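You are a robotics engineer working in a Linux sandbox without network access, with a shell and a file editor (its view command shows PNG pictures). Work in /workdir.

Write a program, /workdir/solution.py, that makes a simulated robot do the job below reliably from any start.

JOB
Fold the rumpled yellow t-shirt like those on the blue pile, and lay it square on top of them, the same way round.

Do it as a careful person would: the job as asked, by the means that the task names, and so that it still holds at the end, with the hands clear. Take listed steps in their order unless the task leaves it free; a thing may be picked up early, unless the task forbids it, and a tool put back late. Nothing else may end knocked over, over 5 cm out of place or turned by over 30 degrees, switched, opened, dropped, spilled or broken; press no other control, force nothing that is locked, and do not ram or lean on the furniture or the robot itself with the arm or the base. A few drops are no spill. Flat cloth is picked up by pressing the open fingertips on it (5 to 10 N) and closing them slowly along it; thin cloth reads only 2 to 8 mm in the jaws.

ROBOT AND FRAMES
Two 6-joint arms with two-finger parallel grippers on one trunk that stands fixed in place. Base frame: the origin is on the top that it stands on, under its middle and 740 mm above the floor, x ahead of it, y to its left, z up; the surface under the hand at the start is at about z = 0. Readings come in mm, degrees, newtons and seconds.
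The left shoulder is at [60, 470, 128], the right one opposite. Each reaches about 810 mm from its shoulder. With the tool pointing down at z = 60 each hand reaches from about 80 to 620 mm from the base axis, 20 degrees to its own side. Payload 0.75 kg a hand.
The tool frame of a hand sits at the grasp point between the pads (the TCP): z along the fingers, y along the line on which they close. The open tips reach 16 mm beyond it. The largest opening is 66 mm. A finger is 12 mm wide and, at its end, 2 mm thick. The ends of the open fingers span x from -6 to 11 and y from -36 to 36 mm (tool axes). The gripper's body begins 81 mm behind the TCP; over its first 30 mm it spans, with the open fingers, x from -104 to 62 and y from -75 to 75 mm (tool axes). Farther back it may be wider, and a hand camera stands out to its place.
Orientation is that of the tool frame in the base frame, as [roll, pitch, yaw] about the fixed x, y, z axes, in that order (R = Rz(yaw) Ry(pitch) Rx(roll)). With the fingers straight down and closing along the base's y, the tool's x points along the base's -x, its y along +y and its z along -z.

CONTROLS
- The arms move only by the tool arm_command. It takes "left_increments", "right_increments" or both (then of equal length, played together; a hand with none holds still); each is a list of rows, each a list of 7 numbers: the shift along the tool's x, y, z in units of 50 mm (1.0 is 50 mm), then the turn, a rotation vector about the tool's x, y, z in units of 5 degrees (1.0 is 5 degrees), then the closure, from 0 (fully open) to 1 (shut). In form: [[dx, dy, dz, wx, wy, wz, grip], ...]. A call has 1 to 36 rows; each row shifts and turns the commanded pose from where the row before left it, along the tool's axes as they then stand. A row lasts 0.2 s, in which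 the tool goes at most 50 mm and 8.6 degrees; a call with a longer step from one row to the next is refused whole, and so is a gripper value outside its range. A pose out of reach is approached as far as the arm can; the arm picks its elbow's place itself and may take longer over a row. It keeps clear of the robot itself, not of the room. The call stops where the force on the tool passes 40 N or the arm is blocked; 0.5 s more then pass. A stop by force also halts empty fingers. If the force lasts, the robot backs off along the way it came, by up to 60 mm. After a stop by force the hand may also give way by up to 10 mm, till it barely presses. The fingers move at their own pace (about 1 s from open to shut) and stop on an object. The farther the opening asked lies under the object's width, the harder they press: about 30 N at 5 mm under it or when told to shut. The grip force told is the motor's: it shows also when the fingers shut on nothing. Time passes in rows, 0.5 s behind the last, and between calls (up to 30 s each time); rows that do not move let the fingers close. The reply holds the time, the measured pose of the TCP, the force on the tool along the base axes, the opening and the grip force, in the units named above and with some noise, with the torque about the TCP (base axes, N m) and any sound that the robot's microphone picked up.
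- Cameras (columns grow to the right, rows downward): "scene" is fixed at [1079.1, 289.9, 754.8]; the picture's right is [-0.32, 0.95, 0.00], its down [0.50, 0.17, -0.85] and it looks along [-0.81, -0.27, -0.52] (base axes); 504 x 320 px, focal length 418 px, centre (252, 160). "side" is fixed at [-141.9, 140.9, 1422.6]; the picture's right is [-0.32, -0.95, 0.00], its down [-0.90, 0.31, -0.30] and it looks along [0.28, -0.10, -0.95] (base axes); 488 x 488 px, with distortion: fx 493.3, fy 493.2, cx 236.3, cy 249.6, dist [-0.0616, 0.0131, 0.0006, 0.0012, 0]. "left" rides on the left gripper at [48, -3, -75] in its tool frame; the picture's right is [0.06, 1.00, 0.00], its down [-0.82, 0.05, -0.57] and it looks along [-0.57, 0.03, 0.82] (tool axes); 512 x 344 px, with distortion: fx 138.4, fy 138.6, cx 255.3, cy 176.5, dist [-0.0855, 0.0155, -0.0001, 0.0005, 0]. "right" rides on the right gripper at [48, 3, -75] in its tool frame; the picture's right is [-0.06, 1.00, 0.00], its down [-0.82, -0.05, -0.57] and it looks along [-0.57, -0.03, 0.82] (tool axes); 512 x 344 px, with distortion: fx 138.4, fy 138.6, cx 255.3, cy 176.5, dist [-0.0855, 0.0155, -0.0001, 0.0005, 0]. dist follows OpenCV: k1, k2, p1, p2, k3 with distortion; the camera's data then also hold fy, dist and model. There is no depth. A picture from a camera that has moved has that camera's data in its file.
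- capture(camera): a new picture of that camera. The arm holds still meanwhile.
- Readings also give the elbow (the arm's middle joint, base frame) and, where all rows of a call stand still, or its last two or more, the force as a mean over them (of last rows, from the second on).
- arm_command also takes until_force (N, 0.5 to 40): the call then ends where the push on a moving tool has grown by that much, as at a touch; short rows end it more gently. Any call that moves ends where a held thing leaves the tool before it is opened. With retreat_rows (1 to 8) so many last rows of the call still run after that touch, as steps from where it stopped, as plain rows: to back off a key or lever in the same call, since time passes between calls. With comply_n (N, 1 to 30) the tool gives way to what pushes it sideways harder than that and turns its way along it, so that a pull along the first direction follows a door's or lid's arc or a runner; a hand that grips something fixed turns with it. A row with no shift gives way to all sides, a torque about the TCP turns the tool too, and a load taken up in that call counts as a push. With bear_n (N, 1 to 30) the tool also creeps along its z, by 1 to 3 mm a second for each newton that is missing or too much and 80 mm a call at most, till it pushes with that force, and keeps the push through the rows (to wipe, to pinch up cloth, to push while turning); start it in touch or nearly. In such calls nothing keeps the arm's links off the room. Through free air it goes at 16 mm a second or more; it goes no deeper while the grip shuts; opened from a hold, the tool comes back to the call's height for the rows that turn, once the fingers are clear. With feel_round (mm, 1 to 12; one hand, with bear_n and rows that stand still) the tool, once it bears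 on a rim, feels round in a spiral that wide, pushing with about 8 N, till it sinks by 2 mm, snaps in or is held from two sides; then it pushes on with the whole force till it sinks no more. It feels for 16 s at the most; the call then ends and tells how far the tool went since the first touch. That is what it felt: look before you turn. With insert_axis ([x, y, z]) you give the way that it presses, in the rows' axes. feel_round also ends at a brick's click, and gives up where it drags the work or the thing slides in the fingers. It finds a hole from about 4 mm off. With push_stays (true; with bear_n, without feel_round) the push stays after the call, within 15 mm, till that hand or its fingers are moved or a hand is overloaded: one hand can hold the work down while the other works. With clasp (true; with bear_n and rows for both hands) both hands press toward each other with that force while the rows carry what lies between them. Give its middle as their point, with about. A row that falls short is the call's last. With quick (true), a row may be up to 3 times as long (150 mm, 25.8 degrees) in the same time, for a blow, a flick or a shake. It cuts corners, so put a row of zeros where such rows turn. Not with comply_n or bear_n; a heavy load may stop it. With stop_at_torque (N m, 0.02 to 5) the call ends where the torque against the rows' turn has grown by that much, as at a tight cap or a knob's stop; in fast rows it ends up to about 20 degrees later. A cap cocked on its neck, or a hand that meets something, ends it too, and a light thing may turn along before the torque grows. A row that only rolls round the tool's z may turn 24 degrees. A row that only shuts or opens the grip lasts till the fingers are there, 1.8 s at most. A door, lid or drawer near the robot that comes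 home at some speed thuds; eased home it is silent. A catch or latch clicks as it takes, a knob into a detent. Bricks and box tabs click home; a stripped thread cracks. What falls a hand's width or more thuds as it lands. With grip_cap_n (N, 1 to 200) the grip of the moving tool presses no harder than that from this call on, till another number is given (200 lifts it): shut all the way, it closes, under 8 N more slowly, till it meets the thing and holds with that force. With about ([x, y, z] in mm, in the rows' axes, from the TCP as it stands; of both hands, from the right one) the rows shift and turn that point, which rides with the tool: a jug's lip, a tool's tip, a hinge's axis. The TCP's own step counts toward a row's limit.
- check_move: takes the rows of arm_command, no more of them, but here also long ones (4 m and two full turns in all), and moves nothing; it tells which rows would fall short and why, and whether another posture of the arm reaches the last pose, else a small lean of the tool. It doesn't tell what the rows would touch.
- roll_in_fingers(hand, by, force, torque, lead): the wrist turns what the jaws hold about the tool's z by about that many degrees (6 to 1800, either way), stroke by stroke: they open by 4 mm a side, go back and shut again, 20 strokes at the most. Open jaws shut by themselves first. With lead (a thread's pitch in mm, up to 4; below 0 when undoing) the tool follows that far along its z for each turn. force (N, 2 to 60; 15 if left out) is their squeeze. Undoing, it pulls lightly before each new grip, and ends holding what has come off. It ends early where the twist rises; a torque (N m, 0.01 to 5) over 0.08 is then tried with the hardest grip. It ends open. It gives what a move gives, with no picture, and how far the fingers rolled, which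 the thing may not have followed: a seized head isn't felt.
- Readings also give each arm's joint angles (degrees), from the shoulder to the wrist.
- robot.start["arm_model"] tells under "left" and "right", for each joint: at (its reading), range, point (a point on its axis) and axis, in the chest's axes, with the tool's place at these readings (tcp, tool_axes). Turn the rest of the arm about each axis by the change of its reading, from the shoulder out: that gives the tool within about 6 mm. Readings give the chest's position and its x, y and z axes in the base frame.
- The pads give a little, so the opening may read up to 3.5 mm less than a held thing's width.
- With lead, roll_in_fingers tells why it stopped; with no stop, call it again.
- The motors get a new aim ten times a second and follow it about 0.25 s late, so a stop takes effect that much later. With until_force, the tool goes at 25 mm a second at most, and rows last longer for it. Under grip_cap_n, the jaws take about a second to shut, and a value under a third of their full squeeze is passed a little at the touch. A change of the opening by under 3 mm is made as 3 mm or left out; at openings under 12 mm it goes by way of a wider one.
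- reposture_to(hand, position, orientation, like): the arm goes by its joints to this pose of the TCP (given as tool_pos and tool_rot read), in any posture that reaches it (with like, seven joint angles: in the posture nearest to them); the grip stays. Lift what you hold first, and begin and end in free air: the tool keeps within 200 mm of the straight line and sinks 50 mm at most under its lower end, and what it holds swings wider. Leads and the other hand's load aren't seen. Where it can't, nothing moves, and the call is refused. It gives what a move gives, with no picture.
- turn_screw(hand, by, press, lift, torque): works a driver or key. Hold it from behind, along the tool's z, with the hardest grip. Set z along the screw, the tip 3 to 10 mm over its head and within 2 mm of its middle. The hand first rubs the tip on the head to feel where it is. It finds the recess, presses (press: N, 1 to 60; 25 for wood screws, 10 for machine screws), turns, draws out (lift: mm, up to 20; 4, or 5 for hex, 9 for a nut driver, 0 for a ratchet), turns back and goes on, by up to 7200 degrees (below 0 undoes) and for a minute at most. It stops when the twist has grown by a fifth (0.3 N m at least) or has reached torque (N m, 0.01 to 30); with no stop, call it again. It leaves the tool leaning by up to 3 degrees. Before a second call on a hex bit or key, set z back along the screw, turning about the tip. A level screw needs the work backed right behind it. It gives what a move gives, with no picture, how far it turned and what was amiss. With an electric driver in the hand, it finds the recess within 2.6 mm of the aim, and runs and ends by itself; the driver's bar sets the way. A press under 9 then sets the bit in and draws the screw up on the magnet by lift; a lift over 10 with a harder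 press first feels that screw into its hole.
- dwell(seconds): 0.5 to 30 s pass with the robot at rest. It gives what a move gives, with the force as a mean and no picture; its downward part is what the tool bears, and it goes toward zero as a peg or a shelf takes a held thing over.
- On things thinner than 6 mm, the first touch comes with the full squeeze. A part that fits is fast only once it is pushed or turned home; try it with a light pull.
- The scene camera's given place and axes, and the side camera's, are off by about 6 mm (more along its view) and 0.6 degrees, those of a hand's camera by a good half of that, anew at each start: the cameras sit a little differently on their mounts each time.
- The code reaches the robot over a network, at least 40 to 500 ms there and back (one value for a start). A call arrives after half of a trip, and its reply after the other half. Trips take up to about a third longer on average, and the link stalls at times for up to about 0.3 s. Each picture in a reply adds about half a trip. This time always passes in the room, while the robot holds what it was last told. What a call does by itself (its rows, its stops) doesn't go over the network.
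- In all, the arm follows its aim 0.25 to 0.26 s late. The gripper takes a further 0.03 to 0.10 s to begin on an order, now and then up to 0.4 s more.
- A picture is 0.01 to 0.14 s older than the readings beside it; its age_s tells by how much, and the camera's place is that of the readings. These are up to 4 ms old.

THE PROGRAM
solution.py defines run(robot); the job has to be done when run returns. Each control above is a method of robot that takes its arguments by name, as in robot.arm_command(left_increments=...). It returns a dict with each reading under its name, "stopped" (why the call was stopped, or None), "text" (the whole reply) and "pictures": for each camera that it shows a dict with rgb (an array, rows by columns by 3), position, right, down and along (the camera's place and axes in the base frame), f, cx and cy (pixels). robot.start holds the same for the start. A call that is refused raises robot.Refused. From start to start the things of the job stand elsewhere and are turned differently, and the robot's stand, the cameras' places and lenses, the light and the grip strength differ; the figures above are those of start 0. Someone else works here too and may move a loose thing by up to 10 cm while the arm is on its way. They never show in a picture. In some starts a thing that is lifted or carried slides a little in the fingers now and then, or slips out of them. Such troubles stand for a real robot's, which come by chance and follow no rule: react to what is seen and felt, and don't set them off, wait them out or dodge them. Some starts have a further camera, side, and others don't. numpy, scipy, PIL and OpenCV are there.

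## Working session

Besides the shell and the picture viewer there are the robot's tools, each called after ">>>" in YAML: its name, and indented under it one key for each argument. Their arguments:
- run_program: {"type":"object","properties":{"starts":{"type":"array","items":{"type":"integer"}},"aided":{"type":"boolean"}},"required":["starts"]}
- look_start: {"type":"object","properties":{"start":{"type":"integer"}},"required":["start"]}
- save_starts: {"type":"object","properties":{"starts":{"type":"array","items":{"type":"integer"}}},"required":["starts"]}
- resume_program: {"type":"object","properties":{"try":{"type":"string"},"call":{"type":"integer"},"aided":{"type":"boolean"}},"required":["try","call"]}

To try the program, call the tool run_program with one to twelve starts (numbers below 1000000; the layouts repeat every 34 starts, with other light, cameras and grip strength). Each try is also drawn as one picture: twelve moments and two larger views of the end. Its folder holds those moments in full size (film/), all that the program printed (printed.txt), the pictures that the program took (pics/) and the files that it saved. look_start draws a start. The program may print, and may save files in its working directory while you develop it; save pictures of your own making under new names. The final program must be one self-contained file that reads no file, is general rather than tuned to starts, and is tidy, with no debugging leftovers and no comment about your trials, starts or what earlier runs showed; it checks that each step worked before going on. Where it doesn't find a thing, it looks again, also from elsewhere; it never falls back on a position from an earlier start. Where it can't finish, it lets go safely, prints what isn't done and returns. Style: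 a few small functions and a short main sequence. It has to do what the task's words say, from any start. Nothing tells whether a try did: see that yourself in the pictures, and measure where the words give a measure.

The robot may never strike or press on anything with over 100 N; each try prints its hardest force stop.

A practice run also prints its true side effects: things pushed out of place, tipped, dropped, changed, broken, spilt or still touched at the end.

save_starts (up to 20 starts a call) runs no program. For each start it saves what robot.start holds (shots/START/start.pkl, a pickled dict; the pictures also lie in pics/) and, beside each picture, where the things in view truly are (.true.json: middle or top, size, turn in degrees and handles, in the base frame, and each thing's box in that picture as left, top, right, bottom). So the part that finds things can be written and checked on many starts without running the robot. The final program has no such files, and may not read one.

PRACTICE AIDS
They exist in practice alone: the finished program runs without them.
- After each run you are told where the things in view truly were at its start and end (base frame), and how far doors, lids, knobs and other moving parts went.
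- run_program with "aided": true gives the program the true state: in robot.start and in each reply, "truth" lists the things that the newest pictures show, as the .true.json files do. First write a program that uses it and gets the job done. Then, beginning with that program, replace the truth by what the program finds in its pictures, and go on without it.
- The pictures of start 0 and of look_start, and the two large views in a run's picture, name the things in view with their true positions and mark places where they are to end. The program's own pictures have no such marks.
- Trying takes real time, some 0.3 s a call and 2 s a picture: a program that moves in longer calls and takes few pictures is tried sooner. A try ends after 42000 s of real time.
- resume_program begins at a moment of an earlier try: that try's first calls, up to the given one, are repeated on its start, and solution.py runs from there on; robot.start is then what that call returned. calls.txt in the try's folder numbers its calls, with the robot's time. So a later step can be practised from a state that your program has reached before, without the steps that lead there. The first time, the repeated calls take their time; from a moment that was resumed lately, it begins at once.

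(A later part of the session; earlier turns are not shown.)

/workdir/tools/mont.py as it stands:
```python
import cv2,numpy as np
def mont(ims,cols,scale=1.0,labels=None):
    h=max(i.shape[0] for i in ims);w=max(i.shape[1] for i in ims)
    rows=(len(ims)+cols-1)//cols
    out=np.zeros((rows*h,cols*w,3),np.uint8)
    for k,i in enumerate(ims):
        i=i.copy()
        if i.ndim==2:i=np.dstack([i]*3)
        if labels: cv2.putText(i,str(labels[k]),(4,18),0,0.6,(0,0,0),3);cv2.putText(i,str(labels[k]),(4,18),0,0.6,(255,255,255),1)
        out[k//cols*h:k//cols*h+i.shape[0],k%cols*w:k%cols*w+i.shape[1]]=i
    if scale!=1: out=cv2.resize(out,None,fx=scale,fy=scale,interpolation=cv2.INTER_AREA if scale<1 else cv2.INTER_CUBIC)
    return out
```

View /workdir/view/b.png

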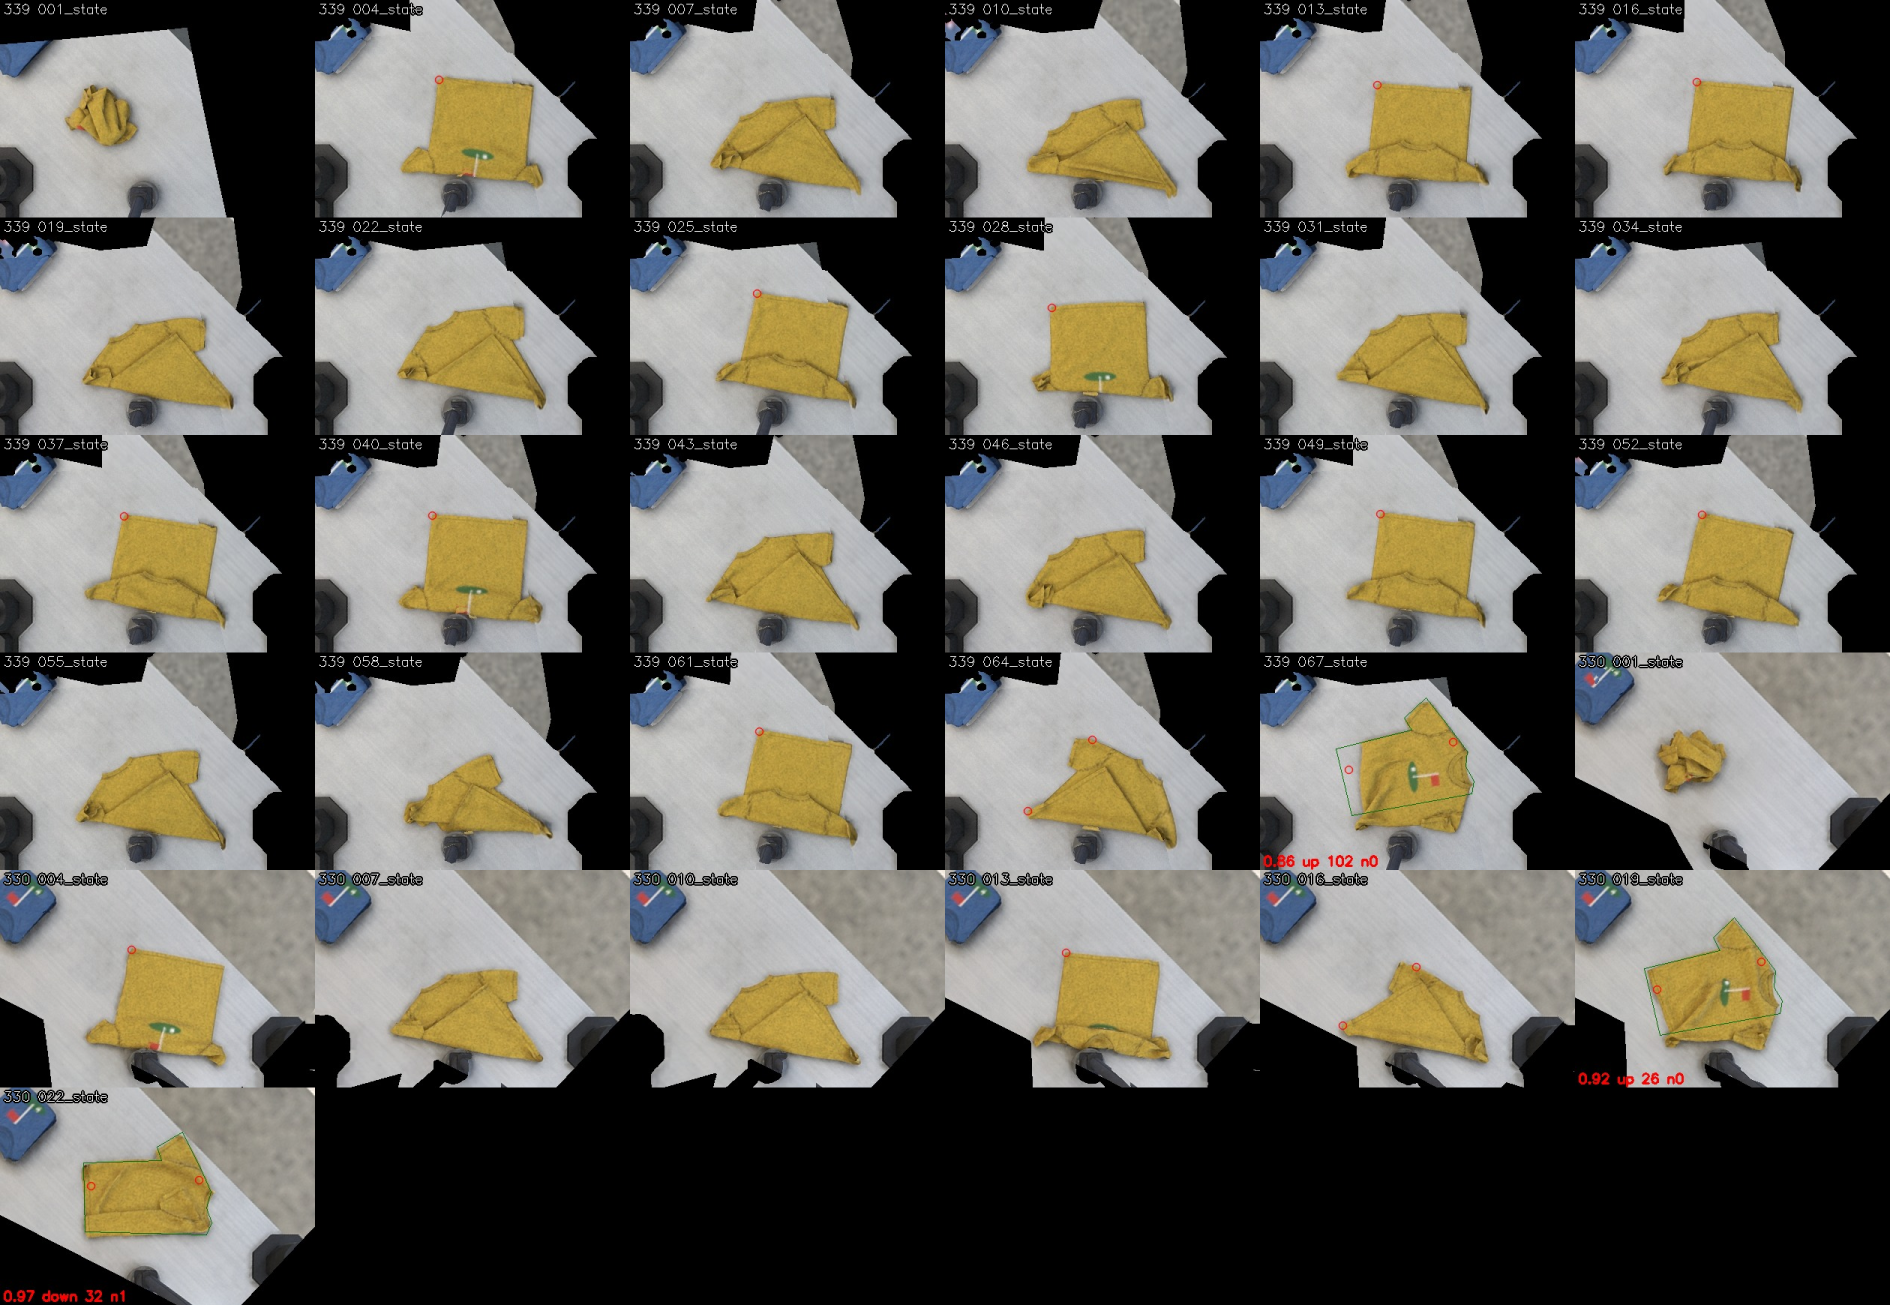

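View /workdir/view/a.png

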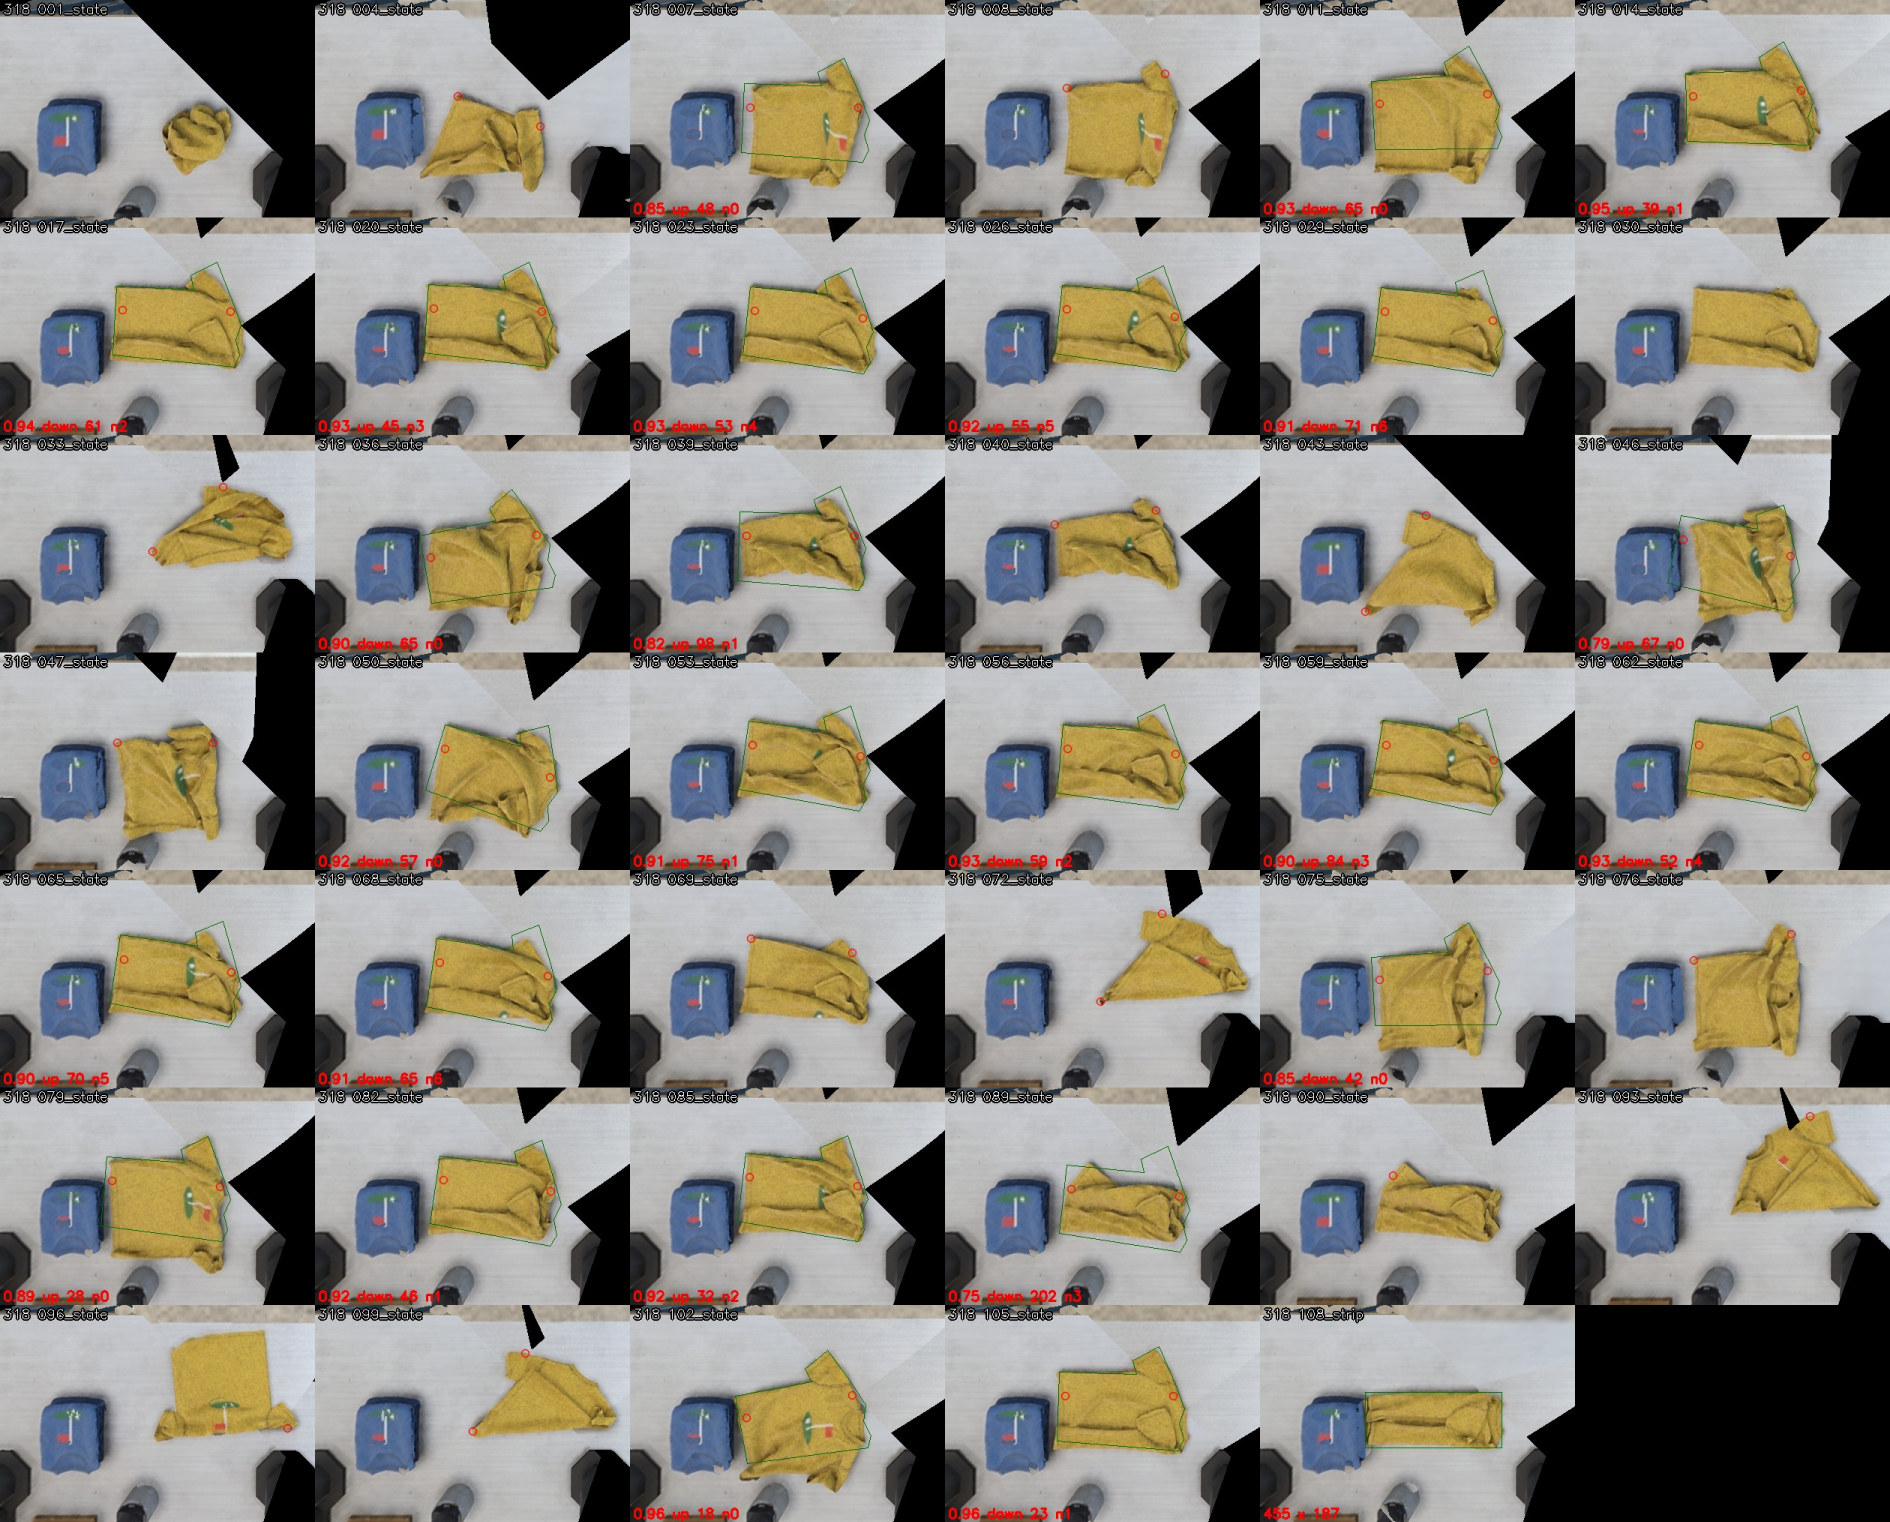

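```bash
cd /workdir && python - <<'E'
import sys,cv2,glob
sys.path.insert(0,'tools')
from mont import mont
S=[];L=[]
for s,ns in ((318,(12,13,15,16,18,19,21,22,24,25,27,28)),(315,(11,12,14,15,17,18,20,21,23,24,26,27))):
    for n in ns:
        f=glob.glob(f'runs/060_start{s}/d{n:03d}_*.jpg')[0]
        if 'sight' in f and ns.index(n)%2==1: S.append(cv2.imread(f));L.append(f[13:])
a=mont(S,6,1.3,L)
S=[];L=[]
for s,ns in ((318,(11,14,17,20)),(315,(13,16,19,22)),(325,(19,22,25,28))):
    for n in ns:
        f=glob.glob(f'runs/060_start{s}/d{n:03d}_*.jpg')[0]
        im=cv2.imread(f); S.append(im[45:245,130:350] if s==318 else im[45:245,70:290]);L.append(f[13:])
b=mont(S,4,2.1,L)
import numpy as np
w=max(a.shape[1],b.shape[1])
cv2.imwrite('view/a.png',np.vstack([np.pad(x,((0,0),(0,w-x.shape[1]),(0,0))) for x in (a,b)]))
E
awk '/state 0.95.* up 8/{f=1} f{print; n++} n>13{exit}' runs/060_start318/log.txt | cut -c1-160 | grep "t=\|sight {"; grep calibrated runs/060_start318/log.txt
```

```text
[ 2292] t=222.9 | l [335, 59, 125] e[0, 2, 1] w64.0 F[-5, 7, -2] | r [343, -262, 121] e[-2, -1, -1] w63.6 F[1, 0, 2]  
[ 2293] sight {'left': array([-12.5,   2.5]), 'right': array([ 2.5, 10. ])}
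[ 2300] t=225.6 | l [324, 73, 23] e[1, -4, 3] w41.6 F[0, -2, 3] | r [347, -269, 18] e[0, -1, 0] w41.6 F[-1, 0, 5]  
[ 2389] t=231.8 | l [325, 71, 21] e[2, -5, 1] w4.0 F[0, -1, 8] | r [349, -268, 18] e[2, 0, 0] w4.4 F[0, 0, 9]  
[ 2448] t=236.3 | l [648, 104, 351] e[-5, 2, -2] w3.6 F[-10, 5, -6] | r [660, -268, 391] e[-4, -1, 5] w4.4 F[-9, -2, -6]  
[ 2492] t=241.0 | l [180, 73, 30] e[3, 0, -9] w4.0 F[0, -1, 3] | r [162, -278, 33] e[3, 0, -7] w4.4 F[2, 2, 2]  
[ 2505] t=242.5 | l [165, 68, 160] e[6, -3, -6] w40.0 F[0, 0, -2] | r [145, -278, 166] e[1, 1, -1] w40.4 F[0, 0, -3]  
[ 2507] t=245.9 | l [259, 473, 268] e[-3, -2, 0] w66.0 F[-2, -1, -4] | r [262, -482, 267] e[0, 1, 0] w66.0 F[-2, 1, -2]  
[   32] calibrated [-0.8, 0.2, 0.1, 2.3, 0.3, -1.3, 0.4, -0.2, 0.1, 0.2, 0.0, -0.0] 651 284
[   38] calibrated [-0.3, 0.1, -0.0, 1.0, 0.7, -2.3, -0.1, 0.1, 1.1, 0.0, 0.2, 0.1] 466 160
```

View /workdir/view/a.png

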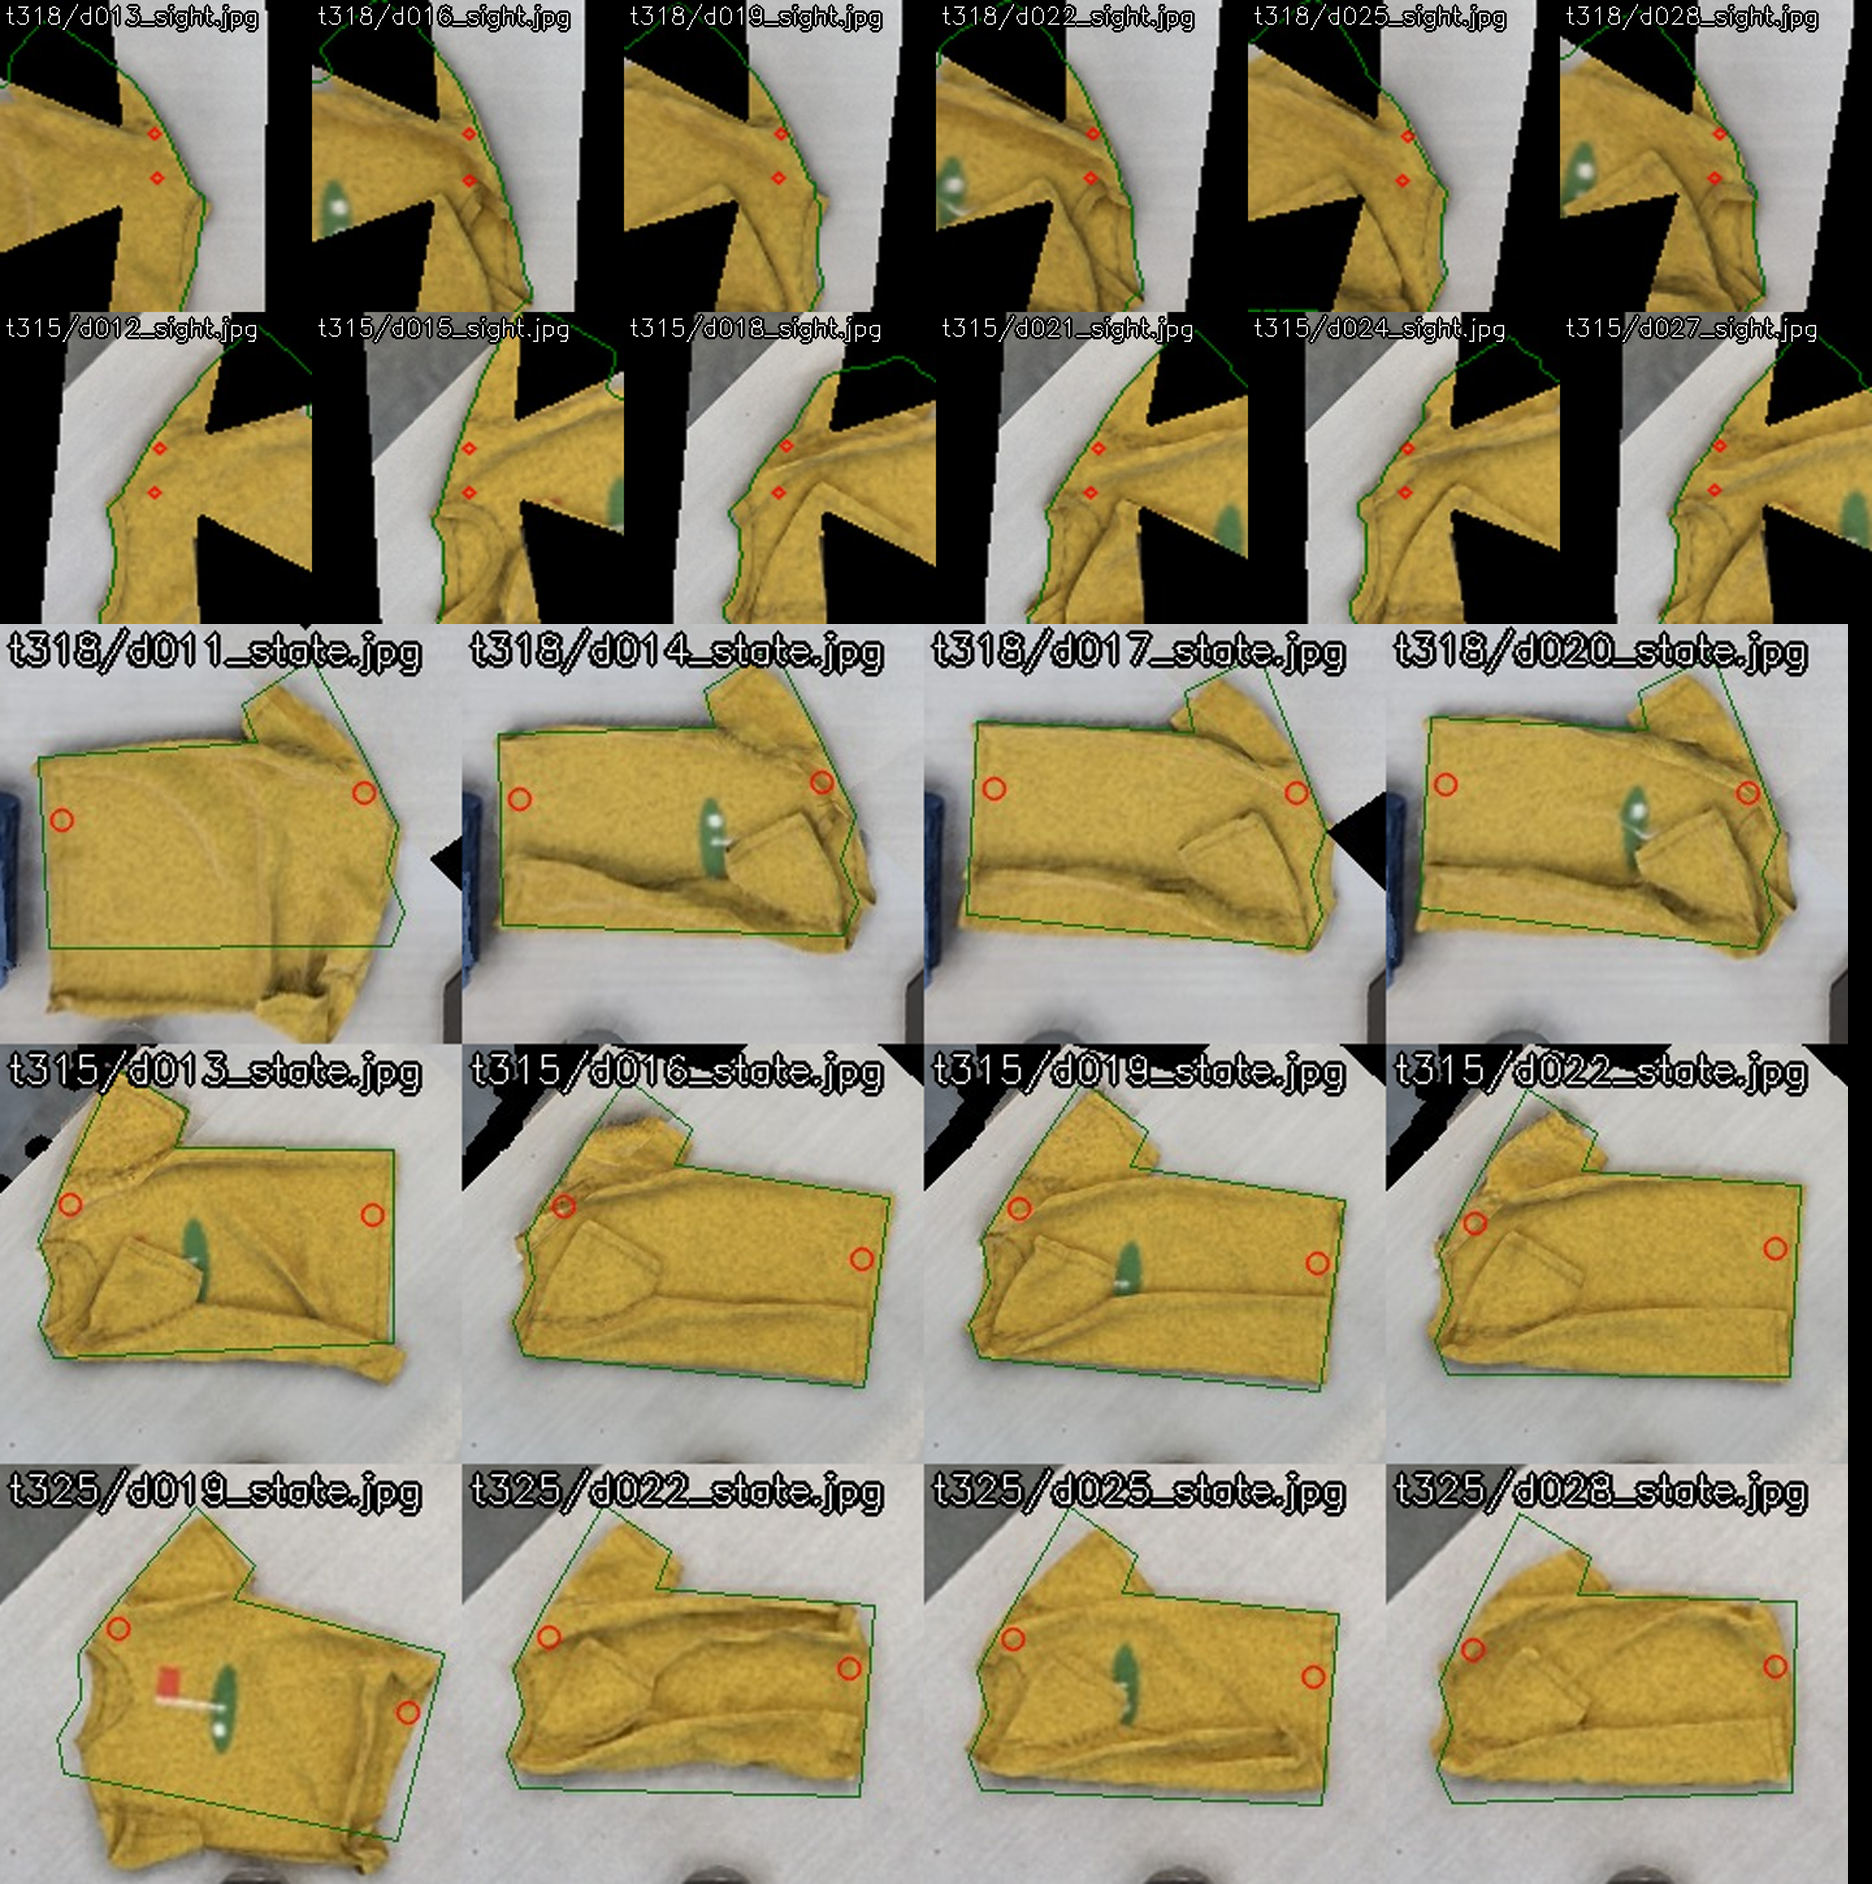

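```bash
cd /workdir && python - <<'E'
import sys,cv2,glob
sys.path.insert(0,'tools')
from mont import mont
for name,ss in (('a',(306,325)),('b',(311,315,321))):
    S=[];L=[]
    for s in ss:
        for f in sorted(glob.glob(f'runs/060_start{s}/d*_state.jpg')):
            im=cv2.imread(f); S.append(im[50:290,50:350]);L.append('%d %s'%(s,f.split('/')[-1][1:4]))
    cv2.imwrite(f'view/{name}.png',mont(S,9,0.72,L))
E
```

```text
(no output)
```

View /workdir/view/a.png

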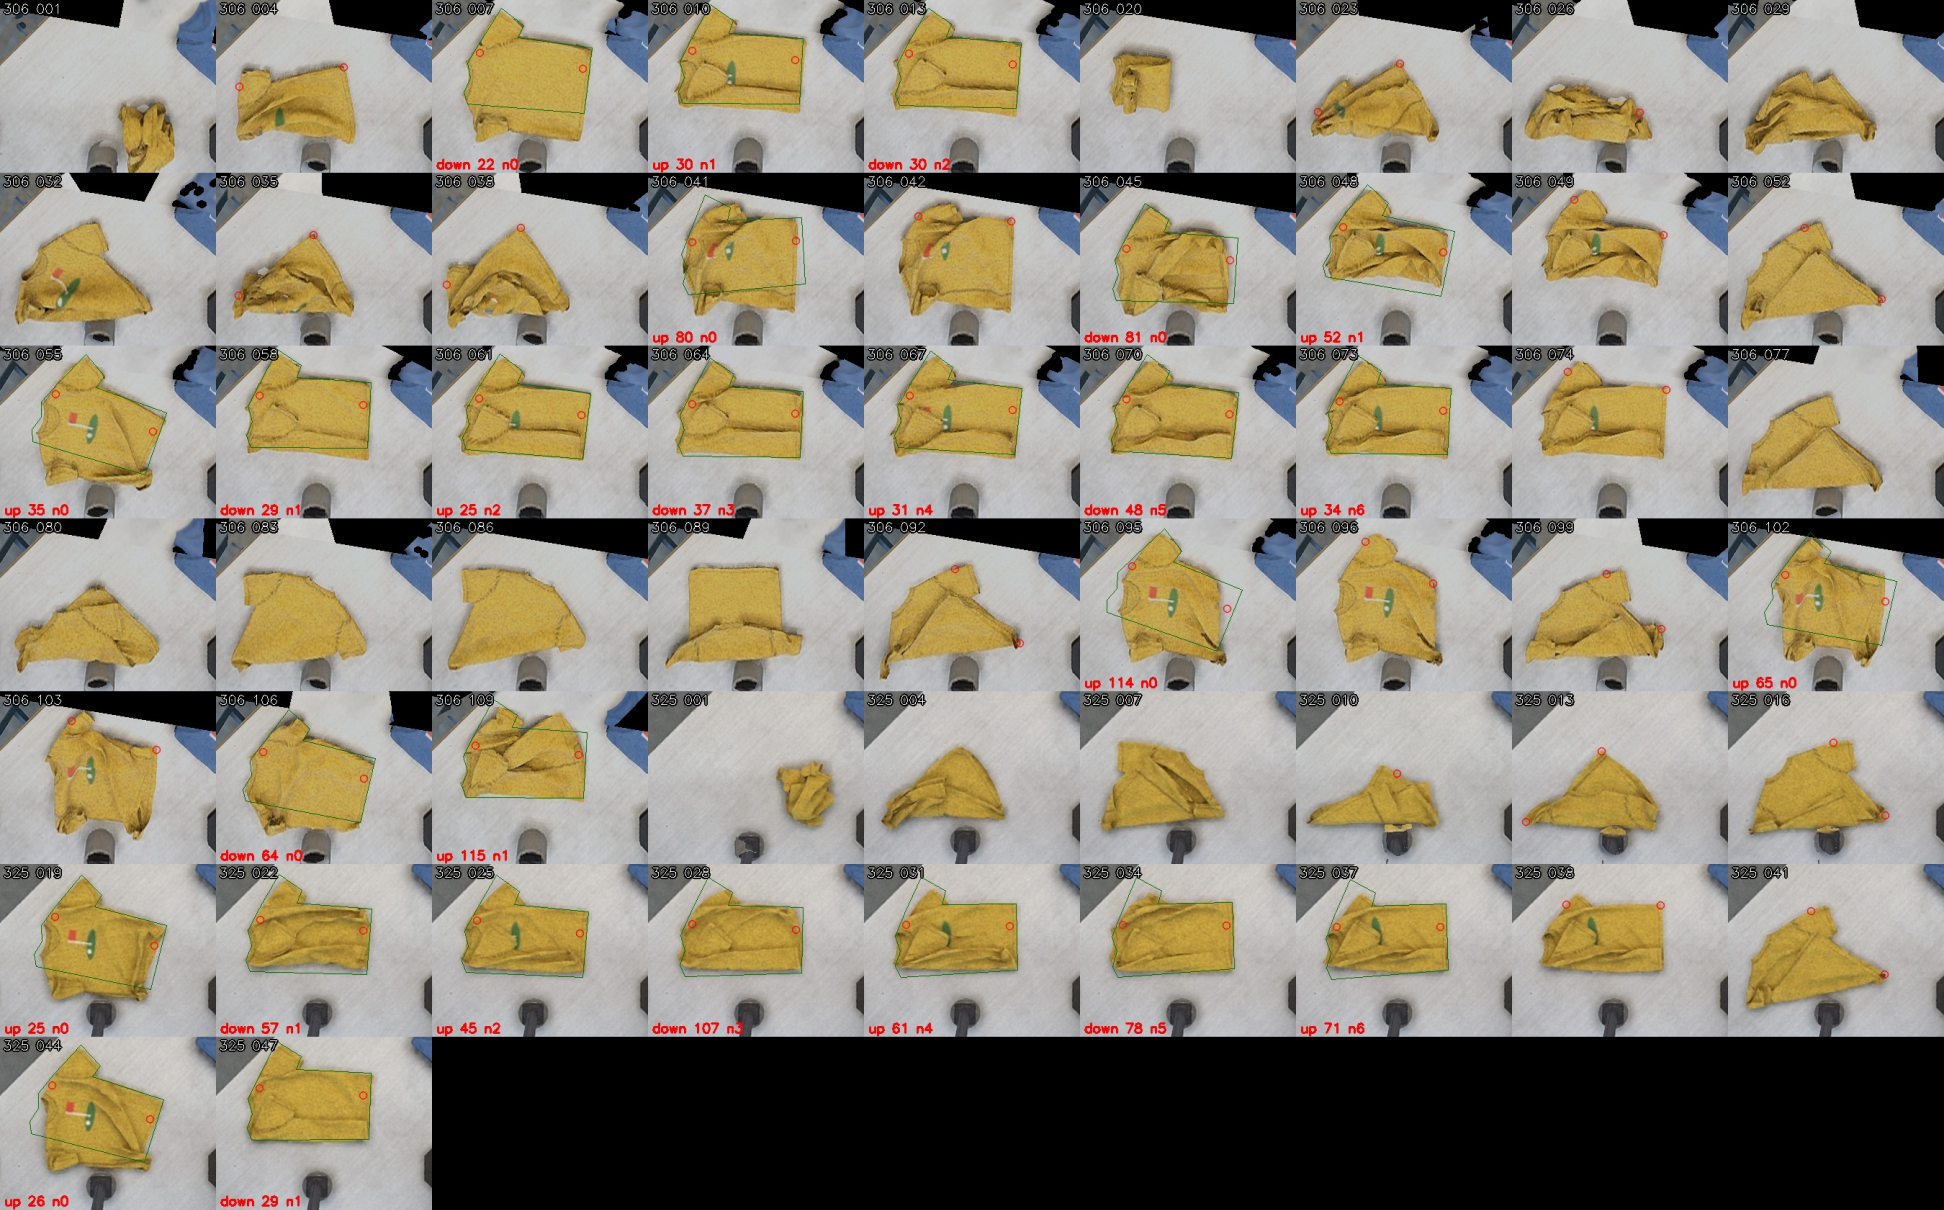

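View /workdir/view/b.png

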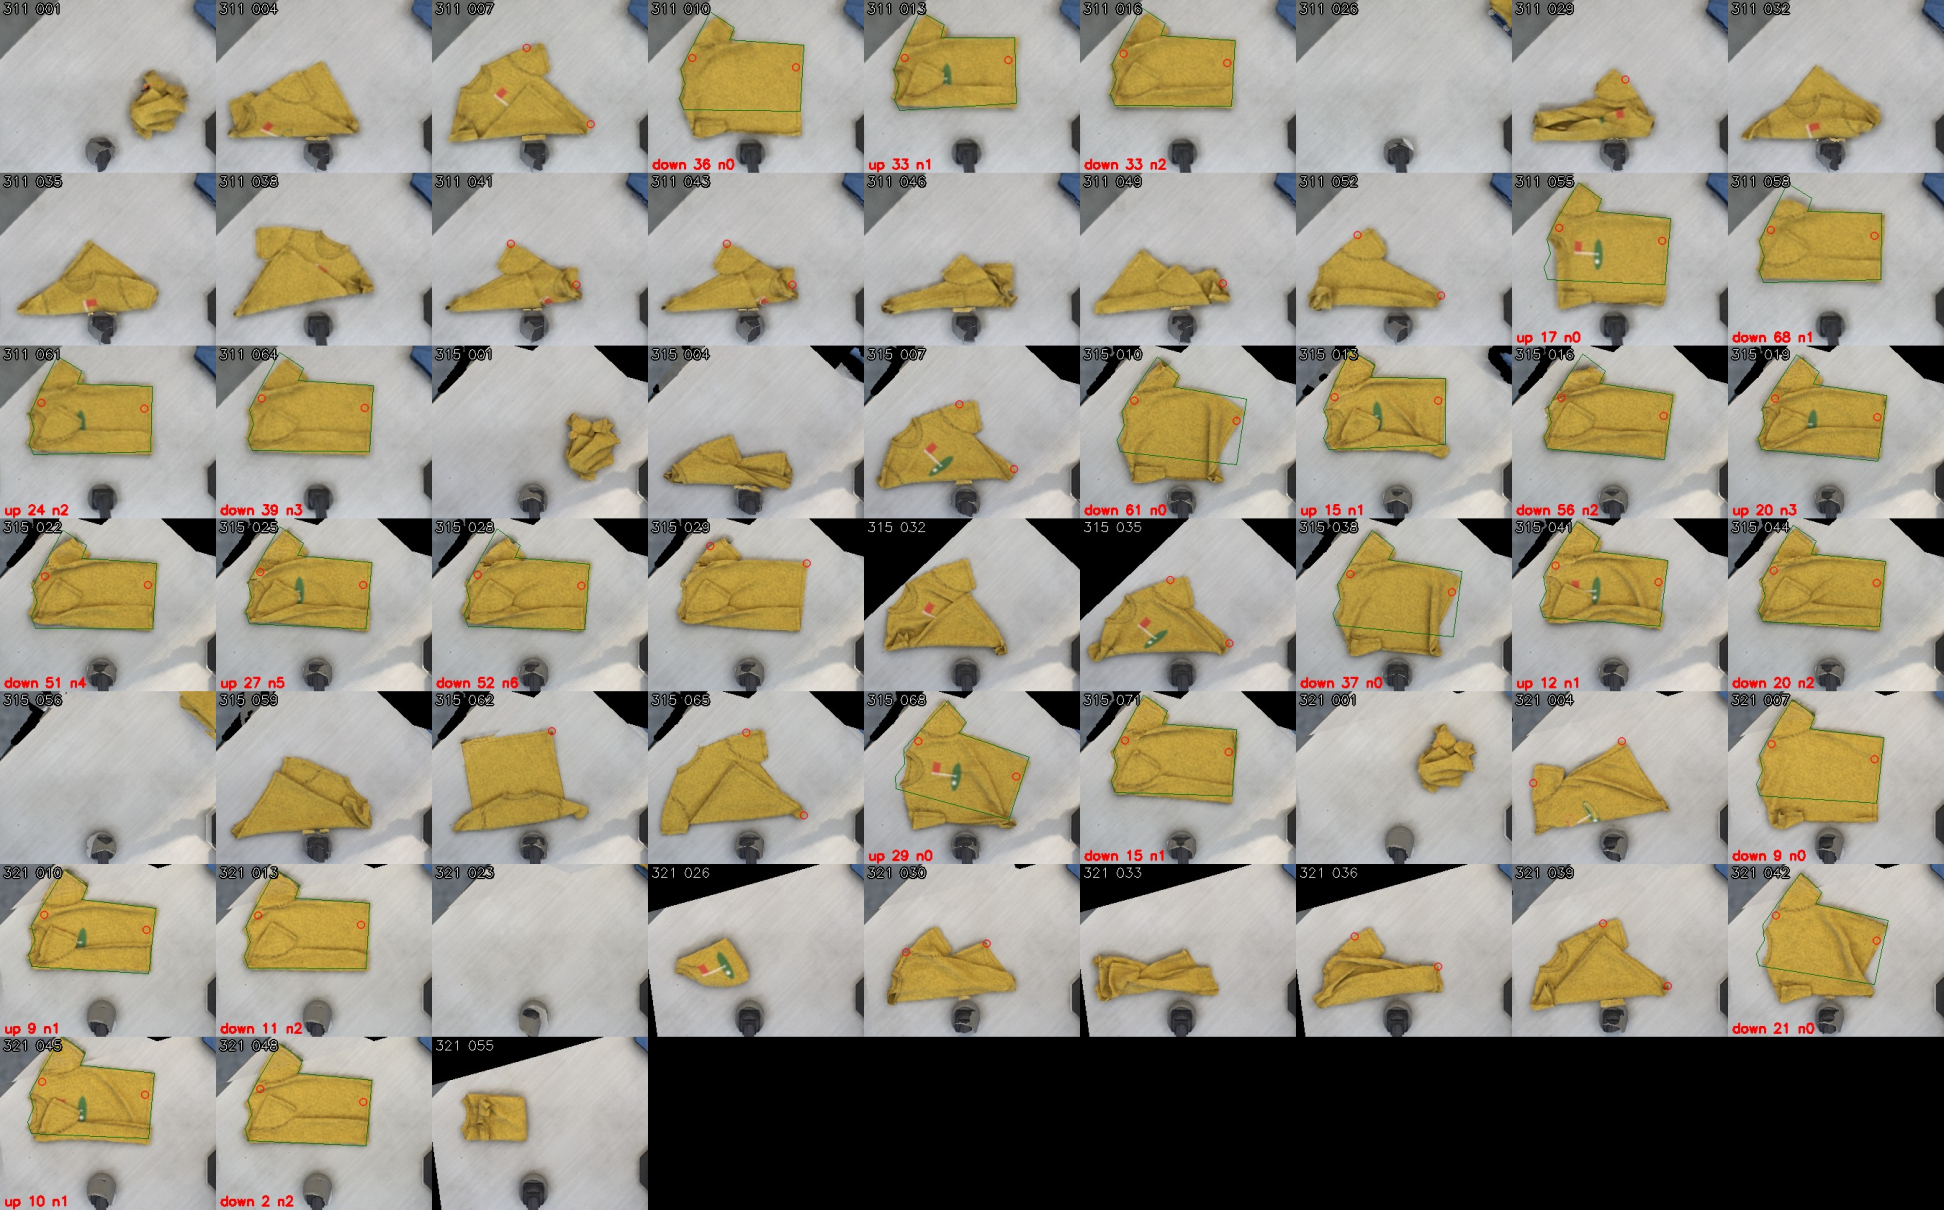

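```bash
cd /workdir && python - <<'E'
import sys,cv2,glob
sys.path.insert(0,'tools')
from mont import mont
S=[];L=[]
for s in (311,315,321,325,313):
    fs=sorted(glob.glob(f'runs/060_start{s}/d*.jpg'))
    for i,f in enumerate(fs):
        if 'laid' in f:
            p=[g for g in fs[:i] if 'packet' in g][-1]
            for g in [p]+fs[i-2:i+1]: S.append(cv2.resize(cv2.imread(g),(235,250) if 'sight' not in g else (235,235)));L.append('%d %s'%(s,g.split('/')[-1][1:-4]))
for s in (306,321):
    p=sorted(glob.glob(f'runs/060_start{s}/d*packet.jpg'))[-1]; S.append(cv2.resize(cv2.imread(p),(235,250)));L.append('%d rejected'%s)
cv2.imwrite('view/a.png',mont(S,8,1,L))
E
for s in 311 315; do awk '/flag/{f=1} /laid/{if(f)print; f=0} f{print}' runs/060_start$s/log.txt | grep -v saved | cut -c9-175 | awk '/flag|sight|straddled|laid \[/{print; if(/straddled/)k=1; next} k{k++; if(k==2||k==5||k==10||k==11||k==12)print}' ; done
```

```text
flag left [-2.  1.] 106
flag right [-1.  1.] 111
sight {'right': array([-2.5,  2.5]), 'left': array([2.5, 2.5])}
straddled {'left': 7.0, 'right': 6.8}
t=324.0 | l [305, 93, 133] e[-2, 1, -8] w6.5 F[5, -7, 0] | r [189, 94, 140] e[5, 0, -6] w6.5 F[0, -13, -3]  
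t=329.7 | l [330, 99, 286] e[-1, -1, -4] w6.5 F[7, -7, 4] | r [243, 22, 294] e[3, 0, -4] w6.5 F[2, 10, 3]  
t=337.4 | l [232, -77, 171] e[0, 0, 5] w6.2 F[2, 3, -2] | r [299, -184, 158] e[-1, 2, -2] w6.2 F[3, 6, 1]  
t=339.2 | l [153, -130, 105] e[27, 12, 24] w6.5 F[4, 6, -2] | r [213, -243, 88] e[17, 7, 15] w6.2 F[2, 5, 1]  ["left hand out of reach, approached as far as the arm ca
t=340.7 | l [149, -129, 104] e[48, 29, -85] w36.5 F[1, 9, -1] | r [210, -249, 78] e[40, 19, -105] w36.2 F[4, 2, 0]  ["left hand out of reach, approached as far as the 
flag left [-3.  2.] 109
flag right [-2.  1.] 111
sight {'right': array([-2.5,  5. ]), 'left': array([7.5, 2.5])}
straddled {'left': 8.5, 'right': 7.2}
t=1235.0 | l [313, 84, 133] e[-3, 1, -9] w7.8 F[7, -7, 1] | r [190, 94, 137] e[6, -1, -9] w6.5 F[0, -12, -2]  
t=1240.5 | l [345, 93, 291] e[-3, 0, 1] w7.5 F[-8, 5, -6] | r [249, 16, 298] e[2, 0, 1] w6.2 F[2, 9, 4]  
t=1248.5 | l [251, -93, 172] e[0, -2, 3] w7.0 F[1, 5, -2] | r [321, -203, 163] e[-2, 1, 2] w6.2 F[3, 7, 1]  
t=1250.5 | l [160, -154, 94] e[16, 5, 14] w7.2 F[3, 2, 0] | r [221, -270, 76] e[2, 2, 3] w6.2 F[2, 6, 2]  ["left hand out of reach, approached as far as the arm can: r
t=1251.8 | l [157, -152, 92] e[38, 22, -96] w36.2 F[2, 13, 0] | r [222, -274, 72] e[28, 17, -112] w36.2 F[0, 1, 1]  ["left hand out of reach, approached as far as the 
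flag left [-11.   5.] 100
flag right [-1.  0.] 112
sight {'right': array([2.5, 0. ]), 'left': array([ 2.5, -7.5])}
straddled {'left': 3.6, 'right': 7.0}
t=678.2 | l [317, 29, 129] e[-3, -2, -10] w39.6 F[0, 0, -3] | r [183, 45, 129] e[3, 1, -11] w40.1 F[0, 0, -3]  
sight {'right': array([2.5, 0. ]), 'left': array([ 5. , -7.5])}
t=690.1 | l [300, 41, 18] e[2, -1, 2] w47.8 F[-4, 6, 4] | r [200, 60, 23] e[1, -1, 3] w47.5 F[0, -8, 2]  
straddled {'left': 6.7, 'right': 7.2}
t=694.9 | l [303, 82, 124] e[-2, 0, -12] w6.2 F[8, -9, 0] | r [207, 96, 120] e[5, -5, -22] w7.0 F[0, 2, -4]  
t=700.9 | l [334, 78, 286] e[-3, 0, 2] w5.3 F[-8, 6, -5] | r [254, 26, 288] e[1, -1, -2] w6.7 F[2, 8, 3]  
t=709.1 | l [232, -89, 171] e[0, -1, 5] w4.3 F[0, 4, -1] | r [283, -185, 153] e[-2, 0, -1] w6.7 F[5, 5, 0]  
t=710.9 | l [143, -132, 104] e[23, 9, 20] w4.3 F[1, 9, 0] | r [196, -222, 86] e[18, 10, 17] w6.7 F[4, 3, 0]  ["left hand out of reach, approached as far as the arm can
t=712.1 | l [144, -132, 105] e[45, 17, -89] w36.2 F[1, 6, 1] | r [187, -228, 77] e[38, 22, -103] w35.5 F[2, 1, 1]  ["left hand out of reach, approached as far as the a
flag left [-10.   4.] 101
flag right [-1. -1.] 109
sight {'right': array([ 5. , -2.5]), 'left': array([ 5. , -7.5])}
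straddled {'left': 6.0, 'right': 6.7}
t=1114.2 | l [324, 74, 127] e[-2, -1, -11] w5.5 F[8, -9, 0] | r [209, 93, 130] e[5, -1, -11] w6.7 F[0, -3, -2]  
t=1119.9 | l [347, 86, 287] e[-2, 0, 1] w5.5 F[6, -4, 3] | r [254, 16, 288] e[3, -1, -3] w6.5 F[2, 8, 3]  
t=1127.2 | l [223, -79, 172] e[0, 1, 4] w5.3 F[0, 6, -2] | r [288, -190, 156] e[0, 2, 0] w6.5 F[3, 5, 0]  
t=1128.8 | l [144, -125, 112] e[32, 14, 27] w5.3 F[2, 7, -2] | r [201, -238, 89] e[17, 10, 18] w6.5 F[3, 5, 1]  ["left hand out of reach, approached as far as the arm 
t=1130.2 | l [145, -122, 111] e[56, 28, -83] w36.2 F[2, 11, -1] | r [194, -246, 79] e[38, 20, -103] w36.5 F[-1, 0, 2]  ["left hand out of reach, approached as far as t
```

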